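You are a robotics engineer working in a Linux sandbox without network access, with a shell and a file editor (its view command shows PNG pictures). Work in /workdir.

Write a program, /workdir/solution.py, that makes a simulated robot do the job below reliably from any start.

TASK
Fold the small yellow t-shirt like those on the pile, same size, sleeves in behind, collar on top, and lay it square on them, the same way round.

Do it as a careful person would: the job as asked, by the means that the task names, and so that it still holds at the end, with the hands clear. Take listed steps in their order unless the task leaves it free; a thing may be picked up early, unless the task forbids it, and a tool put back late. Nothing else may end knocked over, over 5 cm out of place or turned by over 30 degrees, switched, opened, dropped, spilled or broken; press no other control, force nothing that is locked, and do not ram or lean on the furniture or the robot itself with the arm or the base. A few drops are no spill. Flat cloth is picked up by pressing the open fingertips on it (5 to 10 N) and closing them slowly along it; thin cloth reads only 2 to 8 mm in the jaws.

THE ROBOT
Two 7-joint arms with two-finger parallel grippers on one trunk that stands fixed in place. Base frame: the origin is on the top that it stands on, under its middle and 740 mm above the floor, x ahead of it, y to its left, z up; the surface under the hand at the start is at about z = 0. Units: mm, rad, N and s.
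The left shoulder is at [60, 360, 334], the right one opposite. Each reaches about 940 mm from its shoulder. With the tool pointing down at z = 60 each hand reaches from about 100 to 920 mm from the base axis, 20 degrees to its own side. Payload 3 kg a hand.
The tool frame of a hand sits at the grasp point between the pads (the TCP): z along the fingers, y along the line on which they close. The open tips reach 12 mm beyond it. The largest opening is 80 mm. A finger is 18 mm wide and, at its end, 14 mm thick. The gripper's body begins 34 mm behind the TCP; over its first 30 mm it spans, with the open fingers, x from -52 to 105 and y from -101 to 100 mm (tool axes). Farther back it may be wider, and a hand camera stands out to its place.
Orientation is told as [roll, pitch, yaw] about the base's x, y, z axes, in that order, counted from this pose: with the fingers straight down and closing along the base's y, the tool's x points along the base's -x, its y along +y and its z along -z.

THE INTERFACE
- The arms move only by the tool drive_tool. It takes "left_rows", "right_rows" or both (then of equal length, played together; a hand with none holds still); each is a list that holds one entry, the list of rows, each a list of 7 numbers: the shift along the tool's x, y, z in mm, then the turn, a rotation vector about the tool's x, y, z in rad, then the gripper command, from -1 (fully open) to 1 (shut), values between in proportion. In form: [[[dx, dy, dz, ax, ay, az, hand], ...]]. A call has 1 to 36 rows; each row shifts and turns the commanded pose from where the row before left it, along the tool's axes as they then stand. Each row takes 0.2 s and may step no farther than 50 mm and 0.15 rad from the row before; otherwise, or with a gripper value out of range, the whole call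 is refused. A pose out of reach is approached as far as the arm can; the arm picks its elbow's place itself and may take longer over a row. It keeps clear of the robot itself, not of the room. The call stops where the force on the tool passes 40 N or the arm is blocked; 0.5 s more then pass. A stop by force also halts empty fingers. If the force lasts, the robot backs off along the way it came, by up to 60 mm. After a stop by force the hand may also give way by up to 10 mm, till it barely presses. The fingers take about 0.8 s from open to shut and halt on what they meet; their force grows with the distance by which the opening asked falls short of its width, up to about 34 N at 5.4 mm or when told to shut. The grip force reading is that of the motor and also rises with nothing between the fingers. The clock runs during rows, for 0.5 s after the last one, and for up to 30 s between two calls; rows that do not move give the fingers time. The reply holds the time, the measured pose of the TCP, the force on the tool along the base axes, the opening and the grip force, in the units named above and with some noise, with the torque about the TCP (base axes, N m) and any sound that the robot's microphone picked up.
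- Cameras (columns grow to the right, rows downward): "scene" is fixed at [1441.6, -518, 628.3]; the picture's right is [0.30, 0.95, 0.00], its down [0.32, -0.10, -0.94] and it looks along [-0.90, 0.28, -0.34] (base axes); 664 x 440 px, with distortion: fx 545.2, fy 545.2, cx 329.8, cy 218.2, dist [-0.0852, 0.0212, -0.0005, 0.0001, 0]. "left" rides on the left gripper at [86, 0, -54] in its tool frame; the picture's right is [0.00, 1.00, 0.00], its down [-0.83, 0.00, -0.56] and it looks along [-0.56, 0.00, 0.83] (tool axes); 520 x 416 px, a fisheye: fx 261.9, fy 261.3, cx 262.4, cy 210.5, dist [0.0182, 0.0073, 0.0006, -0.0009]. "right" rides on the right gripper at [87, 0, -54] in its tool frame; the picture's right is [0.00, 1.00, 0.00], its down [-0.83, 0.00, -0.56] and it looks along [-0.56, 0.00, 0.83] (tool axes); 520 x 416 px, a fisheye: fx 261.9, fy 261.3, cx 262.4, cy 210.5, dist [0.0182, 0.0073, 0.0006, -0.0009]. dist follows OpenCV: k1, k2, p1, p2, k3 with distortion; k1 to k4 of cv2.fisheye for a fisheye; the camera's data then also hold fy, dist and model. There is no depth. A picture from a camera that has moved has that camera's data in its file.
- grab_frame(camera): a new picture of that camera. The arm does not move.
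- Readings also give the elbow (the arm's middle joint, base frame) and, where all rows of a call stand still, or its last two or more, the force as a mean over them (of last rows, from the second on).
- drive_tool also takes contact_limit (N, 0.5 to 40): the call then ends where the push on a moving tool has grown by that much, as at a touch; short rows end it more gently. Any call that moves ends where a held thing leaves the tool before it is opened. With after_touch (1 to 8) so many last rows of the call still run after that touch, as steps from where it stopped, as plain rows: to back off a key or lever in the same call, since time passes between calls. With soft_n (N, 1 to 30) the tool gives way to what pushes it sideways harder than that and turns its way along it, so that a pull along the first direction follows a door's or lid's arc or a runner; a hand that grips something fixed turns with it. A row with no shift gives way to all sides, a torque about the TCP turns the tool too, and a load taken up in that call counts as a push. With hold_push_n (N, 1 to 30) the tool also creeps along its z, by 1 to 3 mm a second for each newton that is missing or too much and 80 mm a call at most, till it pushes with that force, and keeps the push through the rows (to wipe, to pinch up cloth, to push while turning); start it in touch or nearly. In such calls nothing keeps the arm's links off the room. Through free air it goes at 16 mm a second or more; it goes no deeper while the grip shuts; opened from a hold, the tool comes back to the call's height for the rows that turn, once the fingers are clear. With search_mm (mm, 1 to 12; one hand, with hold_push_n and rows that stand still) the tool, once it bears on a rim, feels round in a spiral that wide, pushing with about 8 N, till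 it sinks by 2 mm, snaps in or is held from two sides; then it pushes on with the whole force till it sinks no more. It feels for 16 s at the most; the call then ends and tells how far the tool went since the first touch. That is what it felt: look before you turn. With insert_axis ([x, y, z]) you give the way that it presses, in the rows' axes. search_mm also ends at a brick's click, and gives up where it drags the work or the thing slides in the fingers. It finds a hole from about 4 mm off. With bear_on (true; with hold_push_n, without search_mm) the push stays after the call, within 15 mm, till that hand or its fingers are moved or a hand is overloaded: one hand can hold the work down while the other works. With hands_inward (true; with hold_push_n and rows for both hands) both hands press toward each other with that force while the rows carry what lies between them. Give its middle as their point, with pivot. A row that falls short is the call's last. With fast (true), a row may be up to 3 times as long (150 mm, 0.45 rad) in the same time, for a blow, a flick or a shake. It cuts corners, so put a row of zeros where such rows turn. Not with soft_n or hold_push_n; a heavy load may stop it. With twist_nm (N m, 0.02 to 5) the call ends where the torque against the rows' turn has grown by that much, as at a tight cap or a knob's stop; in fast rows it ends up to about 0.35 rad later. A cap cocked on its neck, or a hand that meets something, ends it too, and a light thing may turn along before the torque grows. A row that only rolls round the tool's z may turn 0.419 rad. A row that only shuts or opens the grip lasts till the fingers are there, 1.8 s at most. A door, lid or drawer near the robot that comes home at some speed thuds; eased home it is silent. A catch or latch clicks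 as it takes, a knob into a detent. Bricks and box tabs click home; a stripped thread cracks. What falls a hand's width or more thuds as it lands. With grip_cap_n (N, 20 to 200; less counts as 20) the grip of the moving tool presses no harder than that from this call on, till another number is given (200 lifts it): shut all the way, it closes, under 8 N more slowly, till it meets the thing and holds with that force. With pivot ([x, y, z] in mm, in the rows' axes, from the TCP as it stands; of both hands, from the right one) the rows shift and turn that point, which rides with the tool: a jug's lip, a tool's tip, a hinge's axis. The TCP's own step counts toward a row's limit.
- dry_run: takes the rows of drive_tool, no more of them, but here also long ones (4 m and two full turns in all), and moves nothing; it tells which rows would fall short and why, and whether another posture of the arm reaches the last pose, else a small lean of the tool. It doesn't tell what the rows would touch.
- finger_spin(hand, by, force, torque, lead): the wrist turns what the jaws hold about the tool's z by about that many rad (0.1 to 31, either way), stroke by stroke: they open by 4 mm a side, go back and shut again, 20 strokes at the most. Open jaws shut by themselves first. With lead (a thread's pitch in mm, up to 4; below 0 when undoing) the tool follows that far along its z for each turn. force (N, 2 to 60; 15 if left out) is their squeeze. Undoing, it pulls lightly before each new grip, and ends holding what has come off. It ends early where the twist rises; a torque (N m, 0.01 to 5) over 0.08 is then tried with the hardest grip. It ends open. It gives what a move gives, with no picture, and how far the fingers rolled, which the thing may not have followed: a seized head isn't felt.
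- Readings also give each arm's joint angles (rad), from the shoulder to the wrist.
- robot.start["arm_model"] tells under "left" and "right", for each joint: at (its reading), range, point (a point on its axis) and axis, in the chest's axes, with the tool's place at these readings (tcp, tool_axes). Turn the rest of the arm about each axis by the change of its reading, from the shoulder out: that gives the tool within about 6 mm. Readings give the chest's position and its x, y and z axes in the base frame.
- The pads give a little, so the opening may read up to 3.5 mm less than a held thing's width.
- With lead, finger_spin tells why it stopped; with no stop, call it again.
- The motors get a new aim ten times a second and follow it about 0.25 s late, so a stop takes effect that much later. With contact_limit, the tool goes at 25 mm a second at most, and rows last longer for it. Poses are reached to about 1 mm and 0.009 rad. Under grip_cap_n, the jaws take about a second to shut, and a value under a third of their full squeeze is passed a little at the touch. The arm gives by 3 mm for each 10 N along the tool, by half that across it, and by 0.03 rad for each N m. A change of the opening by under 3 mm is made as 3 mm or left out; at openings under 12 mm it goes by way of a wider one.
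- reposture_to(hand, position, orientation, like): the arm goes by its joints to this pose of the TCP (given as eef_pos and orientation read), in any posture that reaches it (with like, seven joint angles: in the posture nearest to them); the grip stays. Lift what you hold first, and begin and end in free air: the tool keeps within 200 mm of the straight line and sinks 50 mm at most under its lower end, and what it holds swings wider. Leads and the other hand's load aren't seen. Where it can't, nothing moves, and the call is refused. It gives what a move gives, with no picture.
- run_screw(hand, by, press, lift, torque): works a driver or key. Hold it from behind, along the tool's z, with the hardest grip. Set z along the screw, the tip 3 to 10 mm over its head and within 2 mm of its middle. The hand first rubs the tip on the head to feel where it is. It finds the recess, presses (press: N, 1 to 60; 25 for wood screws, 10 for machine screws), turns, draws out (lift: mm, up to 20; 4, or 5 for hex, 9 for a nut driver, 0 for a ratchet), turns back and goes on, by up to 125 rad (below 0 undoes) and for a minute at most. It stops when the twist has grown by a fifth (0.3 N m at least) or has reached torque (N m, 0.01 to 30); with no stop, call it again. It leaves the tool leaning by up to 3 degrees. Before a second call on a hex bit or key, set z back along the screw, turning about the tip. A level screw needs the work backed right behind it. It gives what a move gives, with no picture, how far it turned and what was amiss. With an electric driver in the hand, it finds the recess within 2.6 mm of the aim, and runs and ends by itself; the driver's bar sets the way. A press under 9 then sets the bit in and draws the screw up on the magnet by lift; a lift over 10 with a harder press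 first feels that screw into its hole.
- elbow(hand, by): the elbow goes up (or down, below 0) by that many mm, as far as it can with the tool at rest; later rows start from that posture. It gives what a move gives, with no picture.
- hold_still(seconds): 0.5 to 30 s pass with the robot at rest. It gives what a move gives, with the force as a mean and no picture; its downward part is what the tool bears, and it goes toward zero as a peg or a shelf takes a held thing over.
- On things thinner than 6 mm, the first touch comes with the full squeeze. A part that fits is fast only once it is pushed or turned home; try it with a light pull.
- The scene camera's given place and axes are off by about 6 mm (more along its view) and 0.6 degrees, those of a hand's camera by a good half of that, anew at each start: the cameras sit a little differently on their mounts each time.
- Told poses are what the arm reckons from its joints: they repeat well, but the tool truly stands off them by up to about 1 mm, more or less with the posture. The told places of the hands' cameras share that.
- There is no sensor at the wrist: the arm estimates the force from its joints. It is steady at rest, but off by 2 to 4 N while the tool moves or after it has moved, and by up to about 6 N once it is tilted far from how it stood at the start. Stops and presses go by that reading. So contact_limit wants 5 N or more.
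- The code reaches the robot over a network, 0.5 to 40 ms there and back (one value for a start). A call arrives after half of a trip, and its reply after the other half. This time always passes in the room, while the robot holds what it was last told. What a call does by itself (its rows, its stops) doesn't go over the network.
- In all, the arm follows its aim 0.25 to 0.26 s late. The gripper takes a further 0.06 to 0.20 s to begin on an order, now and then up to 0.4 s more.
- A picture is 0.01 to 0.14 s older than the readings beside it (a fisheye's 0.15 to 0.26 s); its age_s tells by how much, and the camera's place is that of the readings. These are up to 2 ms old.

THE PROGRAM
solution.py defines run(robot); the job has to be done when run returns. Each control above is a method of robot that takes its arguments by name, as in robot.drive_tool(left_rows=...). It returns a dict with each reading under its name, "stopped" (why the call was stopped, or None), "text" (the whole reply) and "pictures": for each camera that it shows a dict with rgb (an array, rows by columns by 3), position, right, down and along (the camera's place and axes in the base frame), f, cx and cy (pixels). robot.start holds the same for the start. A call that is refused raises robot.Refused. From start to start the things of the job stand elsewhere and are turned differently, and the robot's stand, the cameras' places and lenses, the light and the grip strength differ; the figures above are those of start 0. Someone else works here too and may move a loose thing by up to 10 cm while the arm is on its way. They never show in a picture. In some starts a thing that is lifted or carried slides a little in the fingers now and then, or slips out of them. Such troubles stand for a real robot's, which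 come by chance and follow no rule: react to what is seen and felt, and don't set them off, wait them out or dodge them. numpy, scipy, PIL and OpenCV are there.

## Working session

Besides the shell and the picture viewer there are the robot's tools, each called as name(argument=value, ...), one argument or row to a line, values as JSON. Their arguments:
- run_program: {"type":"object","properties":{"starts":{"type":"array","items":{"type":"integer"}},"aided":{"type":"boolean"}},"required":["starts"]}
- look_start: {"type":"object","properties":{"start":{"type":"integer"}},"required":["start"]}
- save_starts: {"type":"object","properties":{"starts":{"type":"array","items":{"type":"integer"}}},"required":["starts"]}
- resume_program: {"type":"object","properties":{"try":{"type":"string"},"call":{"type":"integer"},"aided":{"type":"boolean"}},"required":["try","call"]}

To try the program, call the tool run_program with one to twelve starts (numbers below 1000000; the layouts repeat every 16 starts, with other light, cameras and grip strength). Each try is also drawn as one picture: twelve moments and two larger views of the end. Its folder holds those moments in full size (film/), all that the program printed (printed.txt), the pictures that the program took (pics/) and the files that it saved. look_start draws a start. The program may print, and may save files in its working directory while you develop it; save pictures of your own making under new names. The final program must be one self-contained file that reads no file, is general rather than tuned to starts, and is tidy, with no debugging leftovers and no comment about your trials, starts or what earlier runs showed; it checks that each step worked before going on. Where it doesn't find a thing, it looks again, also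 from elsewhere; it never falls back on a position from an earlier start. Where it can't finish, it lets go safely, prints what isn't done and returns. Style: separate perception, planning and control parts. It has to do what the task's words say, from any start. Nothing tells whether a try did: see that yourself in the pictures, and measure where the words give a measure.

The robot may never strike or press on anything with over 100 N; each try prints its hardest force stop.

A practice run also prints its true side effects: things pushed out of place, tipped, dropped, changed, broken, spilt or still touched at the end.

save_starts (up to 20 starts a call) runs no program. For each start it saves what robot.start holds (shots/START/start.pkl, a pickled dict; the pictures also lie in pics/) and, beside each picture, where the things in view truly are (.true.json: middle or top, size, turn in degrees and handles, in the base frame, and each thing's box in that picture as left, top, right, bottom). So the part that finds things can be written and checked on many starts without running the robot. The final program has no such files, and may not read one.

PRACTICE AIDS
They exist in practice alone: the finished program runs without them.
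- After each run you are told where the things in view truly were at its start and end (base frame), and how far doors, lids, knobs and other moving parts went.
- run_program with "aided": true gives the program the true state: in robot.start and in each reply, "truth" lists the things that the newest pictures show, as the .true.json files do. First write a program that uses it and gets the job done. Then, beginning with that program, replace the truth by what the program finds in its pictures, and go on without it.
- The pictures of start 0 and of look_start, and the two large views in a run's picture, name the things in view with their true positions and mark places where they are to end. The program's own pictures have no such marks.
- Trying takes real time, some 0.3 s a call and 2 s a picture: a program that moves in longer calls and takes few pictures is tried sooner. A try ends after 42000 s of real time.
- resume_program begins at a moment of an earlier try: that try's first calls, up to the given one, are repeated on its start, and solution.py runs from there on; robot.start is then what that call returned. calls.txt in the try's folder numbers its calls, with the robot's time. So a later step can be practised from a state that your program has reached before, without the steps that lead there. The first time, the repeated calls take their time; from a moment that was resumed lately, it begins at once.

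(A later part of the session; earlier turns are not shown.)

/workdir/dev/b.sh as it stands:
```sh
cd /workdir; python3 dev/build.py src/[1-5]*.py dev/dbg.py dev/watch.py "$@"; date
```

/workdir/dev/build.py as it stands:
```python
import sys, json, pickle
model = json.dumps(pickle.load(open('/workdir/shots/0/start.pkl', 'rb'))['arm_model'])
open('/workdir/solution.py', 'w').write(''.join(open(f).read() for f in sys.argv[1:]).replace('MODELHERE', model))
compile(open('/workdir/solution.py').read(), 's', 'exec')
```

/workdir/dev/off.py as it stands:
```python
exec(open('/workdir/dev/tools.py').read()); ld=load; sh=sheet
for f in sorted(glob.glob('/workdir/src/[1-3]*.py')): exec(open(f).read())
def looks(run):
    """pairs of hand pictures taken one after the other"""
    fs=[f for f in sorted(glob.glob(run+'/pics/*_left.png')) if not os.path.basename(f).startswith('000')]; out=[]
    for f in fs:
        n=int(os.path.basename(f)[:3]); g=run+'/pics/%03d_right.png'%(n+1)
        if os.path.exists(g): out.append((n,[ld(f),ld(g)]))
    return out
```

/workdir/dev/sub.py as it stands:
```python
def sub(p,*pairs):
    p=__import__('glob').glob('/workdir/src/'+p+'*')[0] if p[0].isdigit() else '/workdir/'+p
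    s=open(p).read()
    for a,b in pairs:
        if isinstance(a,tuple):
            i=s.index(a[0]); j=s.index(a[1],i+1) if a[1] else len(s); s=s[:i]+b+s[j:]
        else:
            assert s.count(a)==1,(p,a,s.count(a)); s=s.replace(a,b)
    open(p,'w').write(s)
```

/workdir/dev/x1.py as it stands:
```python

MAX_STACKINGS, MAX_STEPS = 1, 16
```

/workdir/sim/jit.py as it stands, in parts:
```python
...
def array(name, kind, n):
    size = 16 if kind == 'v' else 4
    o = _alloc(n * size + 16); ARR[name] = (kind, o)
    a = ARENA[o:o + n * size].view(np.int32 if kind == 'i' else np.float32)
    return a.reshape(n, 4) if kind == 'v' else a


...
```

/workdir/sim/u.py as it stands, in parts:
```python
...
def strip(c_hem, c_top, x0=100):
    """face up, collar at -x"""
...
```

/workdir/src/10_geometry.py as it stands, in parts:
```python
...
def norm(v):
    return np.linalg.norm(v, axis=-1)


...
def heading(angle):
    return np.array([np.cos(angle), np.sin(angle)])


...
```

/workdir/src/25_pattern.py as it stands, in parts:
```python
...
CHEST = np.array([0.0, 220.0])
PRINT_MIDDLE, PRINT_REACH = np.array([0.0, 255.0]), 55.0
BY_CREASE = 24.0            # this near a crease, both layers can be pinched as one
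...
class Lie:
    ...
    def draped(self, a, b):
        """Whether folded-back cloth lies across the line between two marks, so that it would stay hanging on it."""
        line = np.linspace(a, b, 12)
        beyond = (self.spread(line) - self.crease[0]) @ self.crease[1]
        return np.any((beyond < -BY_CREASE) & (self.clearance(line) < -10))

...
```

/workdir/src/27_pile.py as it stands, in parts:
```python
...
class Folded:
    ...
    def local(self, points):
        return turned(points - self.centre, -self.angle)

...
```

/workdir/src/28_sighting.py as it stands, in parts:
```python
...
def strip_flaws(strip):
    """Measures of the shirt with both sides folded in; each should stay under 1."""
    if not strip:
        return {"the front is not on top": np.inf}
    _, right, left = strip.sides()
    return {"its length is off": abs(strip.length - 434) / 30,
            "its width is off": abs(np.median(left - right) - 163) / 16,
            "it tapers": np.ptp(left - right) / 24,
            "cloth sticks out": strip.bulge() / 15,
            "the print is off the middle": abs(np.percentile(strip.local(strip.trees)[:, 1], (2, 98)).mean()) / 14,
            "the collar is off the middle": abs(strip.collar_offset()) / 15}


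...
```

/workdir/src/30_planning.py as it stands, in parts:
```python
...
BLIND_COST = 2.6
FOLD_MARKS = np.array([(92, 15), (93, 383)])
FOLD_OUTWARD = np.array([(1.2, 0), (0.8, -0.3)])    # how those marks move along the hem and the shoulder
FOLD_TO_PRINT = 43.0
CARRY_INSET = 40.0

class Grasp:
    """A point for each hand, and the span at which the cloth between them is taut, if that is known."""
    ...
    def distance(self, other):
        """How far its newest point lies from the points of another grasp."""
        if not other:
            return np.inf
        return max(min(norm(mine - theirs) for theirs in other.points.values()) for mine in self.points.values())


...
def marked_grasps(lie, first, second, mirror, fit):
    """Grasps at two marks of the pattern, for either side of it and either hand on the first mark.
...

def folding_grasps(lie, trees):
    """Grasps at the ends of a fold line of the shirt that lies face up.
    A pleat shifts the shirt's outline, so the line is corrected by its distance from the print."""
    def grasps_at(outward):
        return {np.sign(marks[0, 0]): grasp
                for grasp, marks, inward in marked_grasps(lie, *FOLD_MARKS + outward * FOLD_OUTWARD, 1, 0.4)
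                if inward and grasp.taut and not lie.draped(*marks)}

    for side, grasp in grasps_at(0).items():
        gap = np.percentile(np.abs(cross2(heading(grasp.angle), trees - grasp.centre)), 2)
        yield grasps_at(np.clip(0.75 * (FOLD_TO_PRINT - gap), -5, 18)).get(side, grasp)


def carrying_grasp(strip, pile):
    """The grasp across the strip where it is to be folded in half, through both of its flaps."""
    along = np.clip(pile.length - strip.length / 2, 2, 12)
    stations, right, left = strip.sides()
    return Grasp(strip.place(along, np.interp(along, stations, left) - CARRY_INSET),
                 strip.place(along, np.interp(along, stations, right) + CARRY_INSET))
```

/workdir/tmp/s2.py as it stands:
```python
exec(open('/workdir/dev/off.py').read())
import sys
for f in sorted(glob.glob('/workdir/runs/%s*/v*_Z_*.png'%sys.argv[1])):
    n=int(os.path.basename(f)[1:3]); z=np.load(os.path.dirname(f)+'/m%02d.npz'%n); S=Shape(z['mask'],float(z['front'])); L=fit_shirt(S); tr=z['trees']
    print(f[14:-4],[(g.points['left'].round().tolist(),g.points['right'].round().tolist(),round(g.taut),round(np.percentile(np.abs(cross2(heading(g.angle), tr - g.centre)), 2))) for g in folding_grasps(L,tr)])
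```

View /workdir/tmp/a.png

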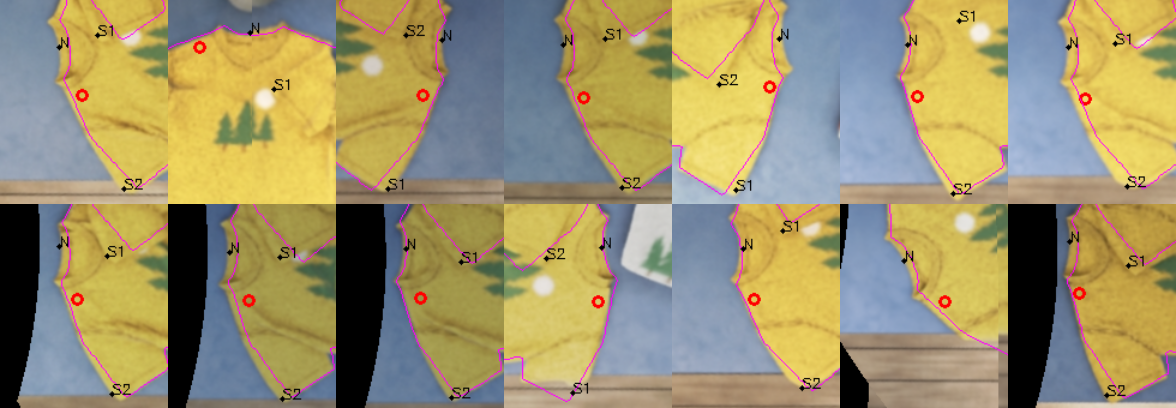

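```bash
cd /workdir && python3 - <<'E'
exec(open('dev/sub.py').read())
sub('25',('PRINT_MIDDLE, PRINT_REACH = np.array([0.0, 255.0]), 55.0','PRINT_MIDDLE, PRINT_WIDTH, PRINT_REACH = np.array([-4.0, 255.0]), 76.0, 55.0'))
sub('30',(('FOLD_MARKS = ','CARRY_INSET'),'''FOLD_MARKS = ((75, 15), (75, 389))
FOLD_LINE = 90.0            # from the shirt's middle line
FOLD_INSET = 16.0
'''),
(('def folding_grasps(lie','def carrying_grasp'),'''def folding_grasps(lie, trees):
    """Grasps at the ends of a fold line of the shirt that lies face up.
    A pleat shifts the shirt's outline, so the line is placed by the print as well."""
    for grasp, marks, inward in marked_grasps(lie, *FOLD_MARKS, 1, 0.4):
        if inward and grasp.taut and not lie.draped(*marks):
            along, outward = heading(grasp.angle), heading(grasp.angle - np.pi / 2)
            by_print = np.percentile((grasp.centre - trees) @ outward, 2) + PRINT_WIDTH / 2 + np.sign(marks[0, 0]) * PRINT_MIDDLE[0]
            shift = FOLD_LINE - abs(marks[0, 0]) + np.clip(0.7 * (abs(marks[0, 0]) - 8 - by_print), -4, 18)
            ends = grasp.centre + shift * outward + np.outer([0.5, -0.5], grasp.span * along)
            ends -= np.outer([1, -1] * np.clip(lie.shape.distance(ends) + FOLD_INSET, -4, 25), 1.1 * along)
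            yield Grasp(*ends, max(norm(marks[0] - marks[1]) - 0.36 * shift, norm(ends[0] - ends[1])), cost=grasp.cost)


'''))
sub('28',('abs(np.percentile(strip.local(strip.trees)[:, 1], (2, 98)).mean()) / 14','abs(np.percentile(strip.local(strip.trees)[:, 1], (2, 98)).mean() - PRINT_MIDDLE[0]) / 14'))
E
python3 tmp/s2.py 025
```

```text
025_start1/v03_Z_623 [([375.0, 191.0], [390.0, -178.0], 369, 38)]
025_start1/v08_Z_687 [([116.0, 79.0], [481.0, 88.0], 370, 56), ([480.0, -98.0], [118.0, -89.0], 369, 41)]
025_start10/v04_Z_678 [([384.0, -158.0], [373.0, -524.0], 367, 46)]
025_start11/v05_Z_626 [([381.0, 188.0], [381.0, -195.0], 383, 39)]
025_start13/v07_Z_571 [([330.0, 193.0], [371.0, -183.0], 379, 46)]
025_start15/v10_Z_544 [([152.0, -172.0], [189.0, 189.0], 368, 47), ([354.0, 191.0], [326.0, -192.0], 384, 47)]
025_start15/v14_Z_585 [([336.0, 186.0], [352.0, -187.0], 374, 39)]
025_start2/v06_Z_712 [([389.0, -160.0], [369.0, -532.0], 372, 37)]
025_start2/v10_Z_707 [([389.0, -165.0], [373.0, -533.0], 369, 37)]
025_start3/v06_Z_607 [([389.0, -176.0], [372.0, -524.0], 363, 34)]
025_start3/v13_Z_686 [([392.0, -186.0], [359.0, -534.0], 365, 35)]
025_start5/v05_Z_561 [([403.0, 34.0], [461.0, -324.0], 366, 45)]
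025_start6/v05_Z_528 [([324.0, 194.0], [344.0, -193.0], 388, 48)]
025_start7/v03_Z_549 [([318.0, -112.0], [472.0, -435.0], 370, 41)]
025_start8/v06_Z_581 [([400.0, -154.0], [353.0, -533.0], 382, 37)]
```

```bash
cd /workdir && bash dev/b.sh dev/x1.py
```

```text
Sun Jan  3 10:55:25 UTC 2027
```

run_program(
  starts=[9,32,33,34,35,36,38,40,44,45,46,47],
  aided=true,
)

```text
start 9: the program ran to its end; ended at 244 s after 111 calls; force stops 3, the hardest at 59 N; side effects: none; picture: runs/034_start9/film.png
truly, at the start (base frame, mm): small yellow t-shirt middle [344.0, 44.0, 22.0], its own corners (two of the hem, then the upper outer ends) [[397.0, 63.0, 3.0], [340.0, 39.0, 2.0], [318.0, 109.0, 1.0], [377.0, -74.0, 2.0]], the middle of its top edge [295.0, 14.0, 2.0], 22% lying open; folded white t-shirt middle [316.0, 295.0, 31.0], turned 64.0 degrees; folded red t-shirt middle [311.0, 302.0, 10.0], turned 62.0 degrees
truly, at the end (base frame, mm): small yellow t-shirt middle [327.0, 273.0, 56.0], its own corners (two of the hem, then the upper outer ends) [[236.0, 227.0, 32.0], [252.0, 331.0, 53.0], [277.0, 289.0, 52.0], [264.0, 288.0, 64.0]], the middle of its top edge [238.0, 333.0, 44.0], 27% lying open; folded white t-shirt middle [316.0, 295.0, 31.0], turned 64.0 degrees; folded red t-shirt middle [311.0, 302.0, 10.0], turned 62.0 degrees
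Not done: the shirt is on the pile, but it is turned against the pile; the shirt is on the pile, but its size is off; the shirt is on the pile, but its edges are off; the shirt is on the pile, but it is not square real 3717

start 32: the program ran to its end; ended at 452 s after 201 calls; force stops 1, the hardest at 51 N; side effects: none; picture: runs/034_start32/film.png
truly, at the start (base frame, mm): small yellow t-shirt middle [346.0, -113.0, 22.0], its own corners (two of the hem, then the upper outer ends) [[400.0, -99.0, 3.0], [341.0, -118.0, 2.0], [326.0, -46.0, 1.0], [368.0, -234.0, 2.0]], the middle of its top edge [295.0, -138.0, 2.0], 22% lying open; folded white t-shirt middle [284.0, 188.0, 31.0], turned 60.0 degrees; folded red t-shirt middle [281.0, 195.0, 10.0], turned 57.0 degrees
truly, at the end (base frame, mm): small yellow t-shirt middle [290.0, 169.0, 55.0], its own corners (two of the hem, then the upper outer ends) [[181.0, 119.0, 26.0], [216.0, 222.0, 49.0], [237.0, 160.0, 64.0], [248.0, 216.0, 74.0]], the middle of its top edge [206.0, 244.0, 43.0], 28% lying open; folded white t-shirt middle [284.0, 188.0, 31.0], turned 60.0 degrees; folded red t-shirt middle [281.0, 195.0, 10.0], turned 57.0 degrees
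Not done: the shirt is on the pile, but the collar is off the middle real 4982

start 33: the program ran to its end; ended at 528 s after 225 calls; force stops 0; side effects: none; picture: runs/034_start33/film.png
truly, at the start (base frame, mm): small yellow t-shirt middle [283.0, 193.0, 22.0], its own corners (two of the hem, then the upper outer ends) [[338.0, 201.0, 3.0], [278.0, 189.0, 2.0], [269.0, 262.0, 1.0], [293.0, 70.0, 2.0]], the middle of its top edge [229.0, 173.0, 2.0], 22% lying open; folded white t-shirt middle [324.0, 456.0, 31.0], turned 86.0 degrees; folded red t-shirt middle [314.0, 468.0, 10.0], turned 83.0 degrees
truly, at the end (base frame, mm): small yellow t-shirt middle [337.0, 442.0, 57.0], its own corners (two of the hem, then the upper outer ends) [[271.0, 406.0, 67.0], [266.0, 448.0, 51.0], [290.0, 404.0, 51.0], [285.0, 462.0, 71.0]], the middle of its top edge [233.0, 440.0, 43.0], 26% lying open; folded white t-shirt middle [324.0, 456.0, 31.0], turned 86.0 degrees; folded red t-shirt middle [314.0, 468.0, 10.0], turned 83.0 degrees
Not done: the shirt is on the pile, but its edges are off real 5355

start 34: the program ran to its end; ended at 144 s after 65 calls; force stops 0; side effects: none; picture: runs/034_start34/film.png
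truly, at the start (base frame, mm): small yellow t-shirt middle [268.0, 20.0, 22.0], its own corners (two of the hem, then the upper outer ends) [[315.0, 50.0, 3.0], [265.0, 13.0, 2.0], [227.0, 77.0, 1.0], [327.0, -88.0, 2.0]], the middle of its top edge [227.0, -21.0, 2.0], 22% lying open; folded white t-shirt middle [344.0, 318.0, 31.0], turned 113.0 degrees
truly, at the end (base frame, mm): small yellow t-shirt middle [350.0, 325.0, 56.0], its own corners (two of the hem, then the upper outer ends) [[274.0, 227.0, 56.0], [229.0, 317.0, 53.0], [293.0, 292.0, 56.0], [303.0, 344.0, 69.0]], the middle of its top edge [255.0, 283.0, 57.0], 26% lying open; folded white t-shirt middle [344.0, 318.0, 31.0], turned 113.0 degrees; folded red t-shirt middle [331.0, 321.0, 10.0], turned 111.0 degrees
The shirt lies folded on the pile. real 2236

start 35: the program ran to its end; ended at 261 s after 131 calls; force stops 0; side effects: none; picture: runs/034_start35/film.png
truly, at the start (base frame, mm): small yellow t-shirt middle [318.0, -200.0, 22.0], its own corners (two of the hem, then the upper outer ends) [[361.0, -164.0, 3.0], [315.0, -206.0, 2.0], [271.0, -148.0, 1.0], [389.0, -300.0, 2.0]], the middle of its top edge [282.0, -245.0, 2.0], 22% lying open; folded white t-shirt middle [261.0, 118.0, 31.0], turned 115.0 degrees
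truly, at the end (base frame, mm): small yellow t-shirt middle [266.0, 129.0, 56.0], its own corners (two of the hem, then the upper outer ends) [[220.0, 39.0, 57.0], [168.0, 130.0, 58.0], [206.0, 108.0, 56.0], [227.0, 132.0, 61.0]], the middle of its top edge [178.0, 76.0, 43.0], 28% lying open; folded white t-shirt middle [261.0, 118.0, 31.0], turned 115.0 degrees; folded red t-shirt middle [249.0, 122.0, 10.0], turned 113.0 degrees
Not done: the shirt is on the pile, but its size is off; the shirt is on the pile, but its edges are off; the shirt is on the pile, but it is not square real 3554

start 36: the program ran to its end; ended at 261 s after 108 calls; force stops 0; side effects: none; picture: runs/034_start36/film.png
truly, at the start (base frame, mm): small yellow t-shirt middle [319.0, 73.0, 22.0], its own corners (two of the hem, then the upper outer ends) [[369.0, 98.0, 3.0], [315.0, 67.0, 2.0], [284.0, 134.0, 1.0], [367.0, -40.0, 2.0]], the middle of its top edge [274.0, 36.0, 2.0], 22% lying open; folded white t-shirt middle [292.0, 416.0, 31.0], turned 117.0 degrees; folded red t-shirt middle [279.0, 422.0, 10.0], turned 115.0 degrees
truly, at the end (base frame, mm): small yellow t-shirt middle [298.0, 427.0, 57.0], its own corners (two of the hem, then the upper outer ends) [[238.0, 365.0, 47.0], [209.0, 415.0, 61.0], [281.0, 364.0, 63.0], [225.0, 434.0, 57.0]], the middle of its top edge [215.0, 369.0, 43.0], 27% lying open; folded white t-shirt middle [292.0, 416.0, 31.0], turned 117.0 degrees; folded red t-shirt middle [279.0, 422.0, 10.0], turned 115.0 degrees
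The shirt lies folded on the pile. real 3759

start 38: the program ran to its end; ended at 343 s after 154 calls; force stops 0; side effects: none; picture: runs/034_start38/film.png
truly, at the start (base frame, mm): small yellow t-shirt middle [280.0, 208.0, 22.0], its own corners (two of the hem, then the upper outer ends) [[330.0, 232.0, 3.0], [276.0, 202.0, 2.0], [247.0, 270.0, 1.0], [326.0, 94.0, 2.0]], the middle of its top edge [235.0, 172.0, 2.0], 22% lying open; folded white t-shirt middle [299.0, 480.0, 31.0], turned 85.0 degrees; folded red t-shirt middle [290.0, 494.0, 10.0], turned 82.0 degrees
truly, at the end (base frame, mm): small yellow t-shirt middle [321.0, 479.0, 58.0], its own corners (two of the hem, then the upper outer ends) [[213.0, 438.0, 43.0], [237.0, 542.0, 56.0], [271.0, 477.0, 58.0], [283.0, 514.0, 61.0]], the middle of its top edge [218.0, 482.0, 57.0], 27% lying open; folded white t-shirt middle [299.0, 480.0, 31.0], turned 85.0 degrees; folded red t-shirt middle [290.0, 494.0, 10.0], turned 82.0 degrees
The shirt lies folded on the pile. real 4421

start 40: the program ran to its end; ended at 377 s after 188 calls; force stops 2, the hardest at 47 N; side effects: none; picture: runs/034_start40/film.png
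truly, at the start (base frame, mm): small yellow t-shirt middle [351.0, -195.0, 22.0], its own corners (two of the hem, then the upper outer ends) [[405.0, -182.0, 3.0], [346.0, -200.0, 2.0], [331.0, -128.0, 1.0], [372.0, -316.0, 2.0]], the middle of its top edge [300.0, -220.0, 2.0], 22% lying open; folded white t-shirt middle [258.0, 98.0, 31.0], turned 123.0 degrees; folded red t-shirt middle [246.0, 103.0, 10.0], turned 121.0 degrees
truly, at the end (base frame, mm): small yellow t-shirt middle [258.0, 105.0, 58.0], its own corners (two of the hem, then the upper outer ends) [[207.0, 15.0, 53.0], [180.0, 116.0, 51.0], [181.0, 61.0, 43.0], [220.0, 100.0, 53.0]], the middle of its top edge [172.0, 32.0, 44.0], 29% lying open; folded white t-shirt middle [258.0, 98.0, 31.0], turned 123.0 degrees; folded red t-shirt middle [246.0, 103.0, 10.0], turned 121.0 degrees
Not done: the shirt is on the pile, but its size is off; the shirt is on the pile, but its edges are off real 4759

start 44: the program ran to its end; ended at 206 s after 96 calls; force stops 0; side effects: none; picture: runs/034_start44/film.png
truly, at the start (base frame, mm): small yellow t-shirt middle [258.0, 17.0, 22.0], its own corners (two of the hem, then the upper outer ends) [[305.0, 46.0, 3.0], [255.0, 11.0, 2.0], [218.0, 74.0, 1.0], [316.0, -92.0, 2.0]], the middle of its top edge [217.0, -24.0, 2.0], 22% lying open; folded white t-shirt middle [304.0, 263.0, 31.0], turned 90.0 degrees; folded red t-shirt middle [294.0, 272.0, 10.0], turned 87.0 degrees
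truly, at the end (base frame, mm): small yellow t-shirt middle [324.0, 252.0, 60.0], its own corners (two of the hem, then the upper outer ends) [[269.0, 192.0, 62.0], [242.0, 271.0, 51.0], [279.0, 242.0, 56.0], [277.0, 304.0, 74.0]], the middle of its top edge [215.0, 242.0, 43.0], 24% lying open; folded white t-shirt middle [304.0, 263.0, 31.0], turned 90.0 degrees; folded red t-shirt middle [294.0, 272.0, 10.0], turned 87.0 degrees
The shirt lies folded on the pile. real 3439

start 45: the program ran to its end; ended at 144 s after 68 calls; force stops 0; side effects: none; picture: runs/034_start45/film.png
truly, at the start (base frame, mm): small yellow t-shirt middle [274.0, 73.0, 22.0], its own corners (two of the hem, then the upper outer ends) [[327.0, 89.0, 3.0], [269.0, 68.0, 2.0], [250.0, 139.0, 1.0], [301.0, -47.0, 2.0]], the middle of its top edge [223.0, 45.0, 2.0], 22% lying open; folded white t-shirt middle [333.0, 419.0, 31.0], turned 66.0 degrees; folded red t-shirt middle [328.0, 425.0, 10.0], turned 64.0 degrees
truly, at the end (base frame, mm): small yellow t-shirt middle [340.0, 403.0, 60.0], its own corners (two of the hem, then the upper outer ends) [[237.0, 367.0, 45.0], [252.0, 445.0, 47.0], [294.0, 367.0, 63.0], [310.0, 456.0, 72.0]], the middle of its top edge [255.0, 458.0, 53.0], 24% lying open; folded white t-shirt middle [333.0, 419.0, 31.0], turned 66.0 degrees; folded red t-shirt middle [328.0, 425.0, 10.0], turned 64.0 degrees
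Not done: the shirt is on the pile, but the collar is off the middle real 2466

start 46: the program ran to its end; ended at 238 s after 110 calls; force stops 0; side effects: none; picture: runs/034_start46/film.png
truly, at the start (base frame, mm): small yellow t-shirt middle [279.0, -28.0, 22.0], its own corners (two of the hem, then the upper outer ends) [[335.0, -25.0, 3.0], [273.0, -32.0, 2.0], [272.0, 42.0, 1.0], [278.0, -151.0, 2.0]], the middle of its top edge [224.0, -44.0, 2.0], 22% lying open
truly, at the end (base frame, mm): small yellow t-shirt middle [318.0, 214.0, 57.0], its own corners (two of the hem, then the upper outer ends) [[214.0, 114.0, 28.0], [236.0, 235.0, 46.0], [270.0, 232.0, 54.0], [272.0, 256.0, 75.0]], the middle of its top edge [214.0, 229.0, 43.0], 27% lying open; folded white t-shirt middle [313.0, 217.0, 31.0], turned 83.0 degrees; folded red t-shirt middle [304.0, 232.0, 10.0], turned 81.0 degrees
The shirt lies folded on the pile. real 3295

start 47: the program ran to its end; ended at 176 s after 79 calls; force stops 0; side effects: none; picture: runs/034_start47/film.png
truly, at the start (base frame, mm): small yellow t-shirt middle [297.0, 238.0, 22.0], its own corners (two of the hem, then the upper outer ends) [[352.0, 239.0, 3.0], [291.0, 234.0, 2.0], [291.0, 308.0, 1.0], [291.0, 115.0, 2.0]], the middle of its top edge [241.0, 224.0, 2.0], 22% lying open; folded white t-shirt middle [238.0, 542.0, 31.0], turned 98.0 degrees; folded red t-shirt middle [224.0, 543.0, 10.0], turned 95.0 degrees
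truly, at the end (base frame, mm): small yellow t-shirt middle [226.0, 536.0, 60.0], its own corners (two of the hem, then the upper outer ends) [[167.0, 505.0, 45.0], [164.0, 517.0, 49.0], [184.0, 515.0, 61.0], [163.0, 575.0, 69.0]], the middle of its top edge [125.0, 513.0, 45.0], 25% lying open; folded white t-shirt middle [238.0, 542.0, 31.0], turned 98.0 degrees; folded red t-shirt middle [224.0, 543.0, 10.0], turned 95.0 degrees
The shirt lies folded on the pile. real 2786
```

```bash
cd /workdir; python3 dev/lg.py 034 b | sed 's/{size leans[^}]*}//; s/size //g' | cut -c1-700; python3 dev/end.py 034 6 200
```

```text
034:9  1:tips {!! #18 stopped in row 1 (right hand): the force on the tool passed its limit at 54 N (the readings are from after the stop); } <stopped in row 1 (right hand): the force> 2:tips 3:tips 4:tips {!! #53 stopped in row 2 (right hand): the force on the tool passed its limit at 48 N (the readings are from after the stop); } 5:side {!! #68 stopped in row 2 (right hand): the force on the tool passed its limit at 59 N (the readings are from after the stop); } 6:Z STRIP collar 0.40 7:U  FINAL is turned 3.47 {235 x 171 widths [136 159 165 132 125 145.] fill 0.545 bulge 6 collar -10 turn -23.8 from [-100 -114.] to [95 76.} {true c [118, -85] [106, 79] [-87, 82] [-69, -97] H [-42, -96] [-73
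034:32  1:tips 2:tips 3:tips 4:tips 5:hem 6:side 7:side 8:tips 9:tips 10:hem 11:side 12:side {!! #157 stopped in row 2 (right hand): the force on the tool passed its limit at 51 N (the readings are from after the stop);} 13:Z STRIP length 0.38 14:U  FINAL collar is 1.18 {220 x 196 widths [189 192 190 186 182 178.] fill 0.901 bulge 5 collar 26 turn 1.2 from [-109 -111.] to [114 84.]} {true c [111, -95] [101, 79] [-92, 82] [-75, -106] H [-55, -111] [-76, -5] [-27, -48] [-45, 6] N [-96, 9] top 84} => Not done: t=413.5
034:33  1:tips {!! #19 stopped in row 1 (left hand): the held thing left the tool; the commanded pose is now the measured one [427.6, 97.0, 4} <SLIP> 2:tips 3:tips 4:tips 5:top 6:side 7:Z STRIP print 1.20 8:tips 9:side 10:side 11:top 12:side 13:top 14:side 15:Z STRIP print 0.79 16:U  FINAL edges are 1.07 {220 x 189 widths [186 188 186 180 172 164.] fill 0.895 bulge 5 collar 2 turn 4.5 from [-108 -114.] to [116 78.]} {true c [-76, -113] [116, -83] [106, 71] [-101, 62] H [-49, -54] [-57, -12] [-30, -54] [-39, 3] N [-90, -22] top 80} => Not done: t=488.2
034:34  1:tips 2:side 3:Z STRIP print 0.81 4:U  FINAL is not 0.96 {235 x 193 widths [191 193 188 181 168 165.] fill 0.847 bulge 6 collar -1 turn 1.2 from [-121 -98.] to [117 96.]} {true c [-90, -90] [118, -67] [95, 85] [-98, 89] H [-99, -57] [-105, 44] [-56, -4] [-27, 40] N [-95, 2] top 89} => The shirt t=103.6
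034:35  1:tips <SLIP> 2:tips 3:tips 4:side 5:side 6:Z STRIP width 0.95 7:U  FINAL is 1.70 {223 x 222 widths [219 222 218 204 189 179.] fill 0.825 bulge 10 collar -17 turn -3.9 from [-108 -104.] to [112 12} {true c [-78, -98] [108, -72] [102, 88] [-79, 102] H [-71, -54] [-79, 50] [-54, 14] [-25, 27] N [-93, -3] top 82} => Not done: t=222.4
034:36  1:tips {!! #18 stopped in row 1 (right hand): the held thing left the tool; the commanded pose is now the measured one [428.6, 97.8, } <SLIP> 2:tips 3:top 4:side 5:top 6:Z STRIP width 0.58 7:U  FINAL is not 0.61 {225 x 188 widths [187 188 184 180 173 172.] fill 0.902 bulge 5 collar 4 turn 3.9 from [-108 -92.] to [116 100.]} {true c [-78, -95] [110, -72] [104, 98] [-100, 86] H [-70, -21] [-74, 36] [-33, -42] [-51, 46] N [-89, -7] top 82} => The shirt t=222.2
034:38  1:tips <the fingers did not get hold of the cloth> 2:tips 3:tips 4:tips 5:Z STRIP collar 1.00 6:tips 7:side 8:side 9:Z STRIP collar 0.53 10:U  FINAL edges are 0.73 {220 x 193 widths [189 194 193 191 183 180.] fill 0.902 bulge 1 collar 0 turn -2.0 from [-100 -99.] to [124 96.]} {true c [107, -96] [121, 79] [-74, 80] [-70, -94] H [-82, -50] [-67, 55] [-28, -6] [-19, 31] N [-81, -6] top 82} => The shirt t=300.4
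034:40  1:tips 2:top 3:side 4:tips 5:tips 6:tips {!! #87 stopped in row 2 (right hand): the force on the tool passed its limit at 47 N (the readings are from after the stop); } 7:tips 8:tips {!! #120 stopped in row 2 (right hand): the force on the tool passed its limit at 47 N (the readings are from after the stop);} 9:Z STRIP collar 0.67 10:U  FINAL is 1.52 {231 x 218 widths [216 215 218 212 196 188.] fill 0.869 bulge 3 collar -20 turn -1.7 from [-117 -103.] to [111 117} {true c [-94, -97] [106, -79] [94, 93] [-84, 111] H [-88, -42] [-56, 58] [-85, 11] [-31, 22] N [-108, -9] top 83} => Not done: t=331.8
034:44  1:tips 2:tips 3:side 4:side 5:Z STRIP tapers 0.42 6:U  FINAL edges are 0.97 {217 x 183 widths [180 182 179 175 165 160.] fill 0.888 bulge 4 collar 5 turn 6.0 from [-105 -110.] to [117 73.]} {true c [-71, -108] [116, -86] [109, 64] [-95, 63] H [-35, -71] [-62, 8] [-25, -21] [-27, 41] N [-89, -21] top 83} => The shirt t=167.9
034:45  1:tips 2:side 3:Z STRIP collar 0.87 4:U  FINAL collar is 1.14 {228 x 184 widths [181 181 179 174 169 163.] fill 0.843 bulge 4 collar 25 turn 6.5 from [-119 -111.] to [118 76.]} {true c [116, -69] [104, 73] [-103, 62] [-58, -110] H [-67, -87] [-85, -9] [-14, -63] [-36, 24] N [-87, 4] top 84} => Not done: t=103.8
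034:46  1:tips 2:top 3:side 4:side 5:side 6:Z STRIP print 0.58 7:U  FINAL is not 0.83 {222 x 198 widths [198 198 194 182 170 164.] fill 0.867 bulge 7 collar 14 turn 5.0 from [-118 -108.] to [110 92.]} {true c [105, -73] [99, 86] [-97, 78] [-86, -114] H [-86, -114] [-79, 8] [-45, 10] [-45, 34] N [-100, 0] top 83} => The shirt t=203.2
034:47  1:tips 2:tips 3:side 4:Z STRIP sticks 0.61 5:U  FINAL is turned 0.85 {214 x 184 widths [182 184 182 174 161 161.] fill 0.876 bulge 5 collar 5 turn 5.9 from [-124 -104.] to [93 83.]} {true c [-100, -101] [91, -71] [73, 84] [-116, 80] H [-75, -27] [-77, -14] [-57, -19] [-70, 43] N [-116, -13] top 86} => The shirt t=128.8
```

View /workdir/tmp/a.png

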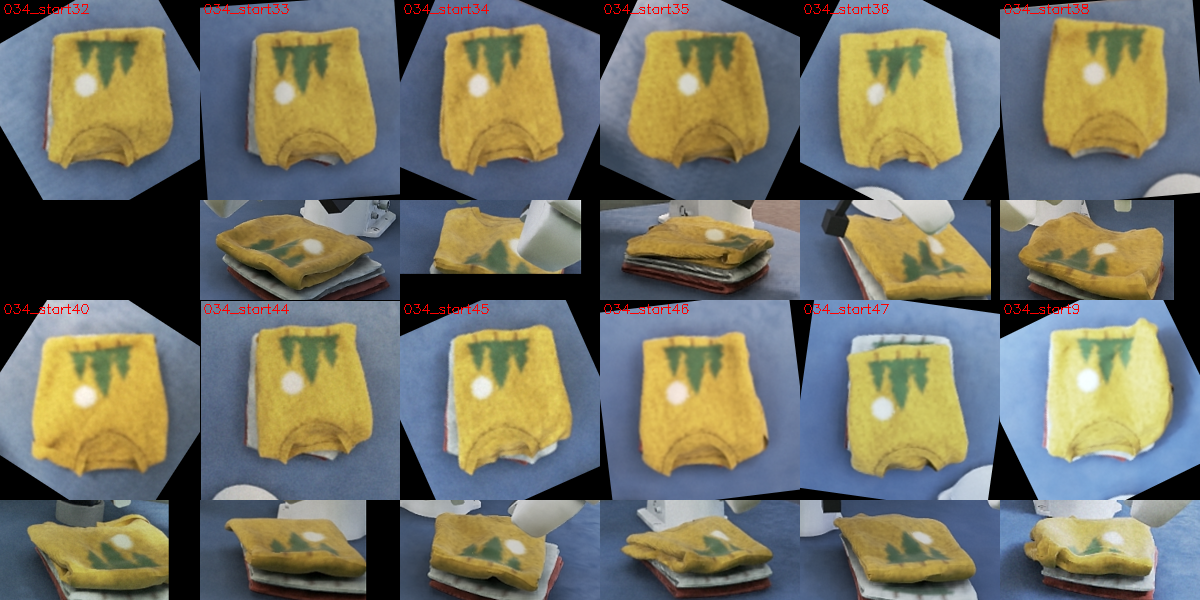

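```bash
cd /workdir && for r in 034_start9 034_start32 034_start40; do grep -B2 -A1 "passed its limit" runs/$r/log.txt | grep -v "truth\|~ plan\|^--" | sed 's/stopped in row/row/; s/the force on the tool passed its limit//; s/(the readings.*; //' | cut -c1-150; done; for d in runs/034*; do echo $d $(grep -A8 "  U span" $d/log.txt | grep "U span\|nip" | sed 's/#.*l: /l: /; s/F\[[^]]*\]//g') $(grep "size leans" $d/log.txt); done; head -c 600 runs/034_start9/calls.txt
```

```text
   nip #12 t=20.0 real=350 l: [426, 49, 21] F[-1.8, 0.5, 3.5] w6.2 r: [376, -54, 22] F[-1.4, -0.9, 5.3] w1.8
   nip #16 t=34.4 real=794 r: [376, -54, 20] F[0.3, 0.0, 6.3] w6.4
   !! #18 row 1 (right hand):  at 54 N th [422.8, -253.1, 482.0] [426.0, -412.2, 479.6]
Letting go because row 1 (right hand):  at 54 N the commanded pose is now the measured one
   putdown pulls  #18 t=38.8 real=900 l: [423, -253, 482] F[-0.4, 0.9, -0.2] w4.8 r: [426, -412, 480] F[0.6, -2.2, 0.6] w0.0
  spread tips 3.9 taut None span 322 angle 65 score 228
   !! #53 row 2 (right hand):  at 48 N th [401.2, -257.9, 14.8] [264.2, -550.3, 17.2]
   nip #53 t=119.7 real=2493 l: [401, -258, 15] F[-0.3, 0.3, 1.6] w3.6 r: [264, -550, 17] F[-0.9, 1.5, 8.5] w3.6
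  spread side 0.1 taut 363 span 363 angle 71 score 579
   !! #68 row 2 (right hand):  at 59 N th [433.2, -205.5, 15.0] [315.7, -549.2, 17.0]
   nip #68 t=146.6 real=2730 l: [433, -206, 15] F[-0.7, -0.7, 2.2] w3.2 r: [316, -549, 17] F[0.5, -0.2, 2.8] w3.1
  spread side 2.2 taut None span 334 angle 98 score 288
   !! #157 row 2 (right hand):  at 51 N th [243.9, -211.3, 19.1] [289.2, -541.5, 17.7]
   nip #157 t=353.6 real=4459 l: [244, -211, 19] F[0.2, 0.3, 0.3] w6.8 r: [289, -542, 18] F[-2.4, 0.8, 2.5] w3.4
  spread tips 3.5 taut None span 287 angle 85 score 20
   !! #87 row 2 (right hand):  at 47 N th [392.3, -80.5, 23.0] [363.8, -363.3, 16.4]
   nip #87 t=186.3 real=3608 l: [392, -80, 23] F[0.6, 0.3, 0.3] w4.9 r: [364, -363, 16] F[0.3, -2.1, 3.4] w4.4
  spread tips 4.4 taut None span 310 angle 69 score 259
   !! #120 row 2 (right hand):  at 47 N th [479.3, -284.3, 17.9] [368.2, -573.8, 16.5]
   nip #120 t=244.4 real=3997 l: [479, -284, 18] F[1.4, 0.9, 3.3] w4.4 r: [368, -574, 16] F[0.0, -0.3, 6.4] w3.8
runs/034_start32 U span 81 angle 180 nip l: [351, -188, 19] w8.6 r: [433, -186, 20] w4.8 size leans [ 0.45 -0.65] [-0.4 -0.66]
runs/034_start33 U span 80 angle 180 nip l: [352, -21, 19] w6.5 r: [432, -24, 21] w8.0 size leans [0.12 0.1 ] [-0.44 -0.99]
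runs/034_start34 U span 82 angle 180 nip l: [351, -56, 18] w6.8 r: [434, -55, 20] w8.0 size leans [ 0.07 -0.22] [-0.34 -0.88]
runs/034_start35 U span 98 angle 179 nip l: [339, -230, 19] w8.1 r: [439, -233, 19] w4.5 size leans [ 0.45 -0.65] [-0.66 -0.92]
runs/034_start36 U span 94 angle -2 nip l: [435, -26, 20] w7.2 r: [341, -22, 18] w7.2 size leans [ 0.45 -1.11] [-0.08 -0.77]
runs/034_start38 U span 88 angle 179 nip l: [290, -33, 19] w6.5 r: [382, -35, 20] w6.8 size leans [0.16 0.19] [-0.47 -0.88]
runs/034_start40 U span 91 angle -1 nip l: [434, -239, 21] w4.6 r: [346, -238, 17] w6.1 size leans [ 0.51 -0.65] [-0.65 -0.45]
runs/034_start44 U span 83 angle 179 nip l: [352, -79, 19] w6.5 r: [436, -81, 21] w5.9 size leans [ 0.3 -0.36] [-0.4 -0.73]
runs/034_start45 U span 80 angle 181 nip l: [355, -36, 18] w5.9 r: [438, -35, 21] w7.9 size leans [ 0.73 -0.81] [-0.54 -0.83]
runs/034_start46 U span 88 angle 180 nip l: [347, -128, 19] w6.1 r: [436, -126, 19] w6.4 size leans [ 0.34 -0.48] [-0.4 -0.71]
runs/034_start47 U span 76 angle 181 nip l: [304, -37, 18] w6.8 r: [379, -34, 20] w7.5 size leans [0.22 0.08] [-0.07 -1.12]
runs/034_start9 U span 86 angle 180 nip l: [350, -79, 18] w5.2 r: [437, -78, 18] w6.2 size leans [ 0.69 -0.71] [-0.25 -0.67]
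1 0.9 s drive_tool
2 2.3 s reposture_to
3 3.6 s reposture_to
4 3.6 s grab_frame
5 3.6 s grab_frame
6 7.3 s drive_tool
7 7.3 s grab_frame
8 7.3 s grab_frame
9 10.3 s drive_tool
10 12.3 s drive_tool
11 14.3 s drive_tool
12 20.0 s drive_tool
13 26.3 s drive_tool
14 27.0 s drive_tool
15 28.7 s drive_tool
16 34.4 s drive_tool
17 37.9 s drive_tool
18 38.8 s drive_tool
19 39.9 s drive_tool
20 41.2 s drive_tool
21 44.3 s drive_tool
22 45.8 s drive_tool
23 47.5 s drive_tool
24 47.5 s grab_frame
25 47.6 s grab_frame
26 50.8 s drive_tool
27 52.9 s drive_tool
28 55.0 s drive_tool
29 60.7 s drive_tool
30 6
```

```bash
cd /workdir && grep -h -A1 "passed its limit" runs/0[12]*/log.txt runs/03*/log.txt | grep -v "^--" | sed 's/stopped in row/row/; s/the force on the tool passed its limit//; s/(the readings.*; //' | grep -v "^Letting\|^Starting" | cut -c1-140 | head -50; grep -h "^   nip" runs/025*/log.txt runs/034*/log.txt | wc -l; sed -n 50,54p runs/034_start9/calls.txt; sed -n 65,69p runs/034_start9/calls.txt; cat runs/034_start9/printed.txt | cut -c1-300
```

```text
   !! #17 row 15 (right hand):  at 50 N t [459.1, -143.1, 392.4] [464.7, -515.3, 388.3]
diag #17 t=44.3 real=645 l: [459, -143, 392] F[0.9, -0.6, -2.0] w4.6 r: [465, -515, 388] F[-0.7, -0.1, -0.6] w0.0
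   !! #22 row 11 (right hand):  at 47 N (the readings are from after the stop) (h [456.6, -136.8, 382.9] [447.9, -281.6, 360.0]
   !! #23 row 4 (right hand):  at 45 N (the readings are from after the stop) (ha [465.0, -122.5, 372.3] [453.9, -282.7, 355.3]
   refused right [ 469.01952215 -228.81474852  260.97160494] it found no way there; nothing moved
   !! #15 row 30 (left hand):  at 49 N (the readings are from after the stop) (ha [350.6, -414.5, 186.3] [359.7, -549.8, 167.2]
   !! #16 row 2 (right hand):  at 47 N (the readings are from after the stop) (ha [350.6, -419.3, 178.9] [358.7, -551.9, 165.6]
shut #20 t=46.8 real=559 l: [349, -431, 122] F[-1.1, 4.6, 2.4] w0.0
   !! #43 row 26 (right hand):  at 61 N (the readings are from after the stop) (h [487.2, -453.8, 161.6] [472.0, -501.5, 150.6]
   !! short #44 {'right': ([472.0, -488.0, 34.0], [474.0, -503.0, 122.0], [-1.0, 0.1, 0.7, 2.6, -0.0, 0.5, -1.9]), 'left': ([490.0, -477.0, 
   !! #48 row 3 (left hand):  at 41 N (the readings are from after the stop) (han [491.5, -442.5, 155.9] [474.3, -505.6, 113.1]
   refused right [ 474.3 -505.6  113.1] it found no way there; nothing moved
   !! #50 row 3 (left hand):  at 50 N (the readings are from after the stop) (han [487.3, -448.0, 179.0] [469.3, -499.0, 157.0]
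   !! #51 row 3 (left hand):  at 64 N (the readings are from after the stop) (han [483.9, -450.2, 211.1] [463.2, -499.2, 189.4]
side f0=0.5 [np.float64(-14.5), np.float64(-4.2)] #51 t=122.2 real=1459 l: [484, -450, 211] F[-1.2, 2.4, 1.8] w0.0 r: [463, -499, 189] F[1.9
   !! #62 row 26 (right hand):  at 46 N (the readings are from after the stop) (h [496.1, -453.5, 167.5] [480.3, -501.3, 149.1]
   !! short #63 {'right': ([479.0, -490.0, 34.0], [481.0, -499.0, 119.0], [-1.0, 0.1, 0.7, 2.6, -0.1, 0.5, -1.8]), 'left': ([497.0, -478.0, 
   !! #26 row 6 (right hand):  at 40 N th [466.3, -120.5, 396.7] [480.6, -51.1, 14.6]
shut #27 t=59.4 real=874 r: [479, -51, 14] F[-1.4, -1.1, 5.3] w0.0
   !! #17 row 18 (right hand):  at 49 N t [452.4, -176.1, 365.6] [450.0, -518.7, 366.2]
diag #17 t=42.5 real=520 l: [452, -176, 366] F[-2.1, -3.8, 0.1] w0.0 r: [450, -519, 366] F[-0.3, -0.9, -1.3] w1.4
   !! #33 row 7 (left hand):  at 40 N the [344.2, 40.3, 12.9] [306.0, -154.6, 44.1]
   !! #34 row 2 (left hand):  at 40 N the [344.4, 40.3, 13.0] [306.0, -154.6, 44.1]
pinched span None #35 t=45.7 real=557 l: [344, 40, 13] F[-0.5, 0.3, 0.7] w0.0 r: [306, -155, 44] F[0.1, 0.0, -0.8] w4.9
   !! #73 row 7 (right hand):  at 63 N th [398.6, 92.4, 15.2] [238.1, -226.4, 16.9]
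pinched span None #74 t=127.1 real=2260 l: [399, 92, 15] F[0.2, 0.2, 2.8] w3.8 r: [239, -226, 17] F[-0.2, -1.0, 7.0] w4.5
   !! #75 row 2 (right hand):  at 53 N th [340.1, -180.6, 15.1] [252.2, -544.6, 18.2]
pinched span 368 #75 t=148.9 real=2419 l: [340, -181, 15] F[1.0, 1.4, -0.6] w2.2 r: [252, -545, 18] F[1.4, 0.3, 3.5] w2.8
   !! #29 row 2 (right hand):  at 50 N th [242.9, 80.8, 17.6] [338.8, -179.7, 14.8]
pinched span None #29 t=50.4 real=1160 l: [243, 81, 18] F[-0.7, 1.6, 2.8] w4.2 r: [339, -180, 15] F[-0.2, -1.0, 10.1] w4.0
   !! #43 row 2 (right hand):  at 54 N th [162.9, -121.0, 15.4] [167.4, -553.5, 17.7]
pinched span None #43 t=83.3 real=1619 l: [163, -121, 15] F[0.3, -0.3, 0.9] w4.0 r: [167, -554, 18] F[2.7, -0.8, 1.8] w5.6
   !! #5 row 1 (right hand):  at 48 N th [311.7, -134.3, 15.3] [331.4, -495.0, 17.2]
TROUBLE a move fell short: row 1 (right hand):  at 48 N the commanded pose is now the measured one
trouble #5 t=148.6 real=2662 l: [312, -134, 15] F[-0.5, -0.5, 0.1] w0.0 r: [331, -495, 17] F[-1.4, -2.5, 2.4] w1.3
   !! #6 row 1 (right hand):  at 49 N th [311.4, -133.3, 15.6] [331.1, -496.6, 16.7]
closed #6 t=148.8 real=37 l: [311, -133, 16] F[-0.5, -0.6, 0.0] w44.5 r: [331, -497, 17] F[-1.9, 0.7, 3.7] w44.1
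   !! #118 row 23 (left hand):  at 40 N th [321.9, 163.1, 51.8] [400.8, -266.3, 440.0]
   pile [287. 184.] -29.7 215.0 178.0 41 true (284, 188, 60)
   !! #52 row 2 (right hand):  at 62 N th [357.6, 127.8, 15.5] [309.5, -185.5, 17.5]
   nip #52 t=96.4 real=478 l: [358, 128, 16] F[-0.4, 2.2, 2.5] w3.8 r: [310, -186, 18] F[0.3, -2.7, 3.4] w3.5
   !! #151 row 8 (left hand):  at 43 N the [412.5, 106.8, 370.2] [433.4, -24.4, 368.7]
   let go #151 t=343.7 real=2526 l: [412, 107, 370] F[1.0, 1.3, -1.6] w0.0 r: [433, -24, 369] F[3.0, -0.9, 0.5] w5.0
While letting go: row 8 (left hand):  at 43 N the commanded pose is now the measured one
   putdown pulls  #152 t=345.5 real=2535 l: [413, 108, 490] F[1.1, 2.2, -1.7] w44.0 r: [434, -23, 489] F[2.0, 0.4, -0.4] w44.0
   !! #157 row 2 (right hand):  at 51 N th [243.9, -211.3, 19.1] [289.2, -541.5, 17.7]
   nip #157 t=353.6 real=4459 l: [244, -211, 19] F[0.2, 0.3, 0.3] w6.8 r: [289, -542, 18] F[-2.4, 0.8, 2.5] w3.4
   !! #87 row 2 (right hand):  at 47 N th [392.3, -80.5, 23.0] [363.8, -363.3, 16.4]
   nip #87 t=186.3 real=3608 l: [392, -80, 23] F[0.6, 0.3, 0.3] w4.9 r: [364, -363, 16] F[0.3, -2.1, 3.4] w4.4
   !! #120 row 2 (right hand):  at 47 N th [479.3, -284.3, 17.9] [368.2, -573.8, 16.5]
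216
50 112.5 s drive_tool
51 114.7 s drive_tool
52 116.9 s drive_tool
53 119.7 s drive_tool
54 123.2 s drive_tool
65 140.1 s drive_tool
66 142.4 s drive_tool
67 144.6 s drive_tool
68 146.6 s drive_tool
69 149.5 s drive_tool
Not done: the shirt is on the pile, but it is turned against the pile; the shirt is on the pile, but its size is off; the shirt is on the pile, but its edges are off; the shirt is on the pile, but it is not square real 3717
```

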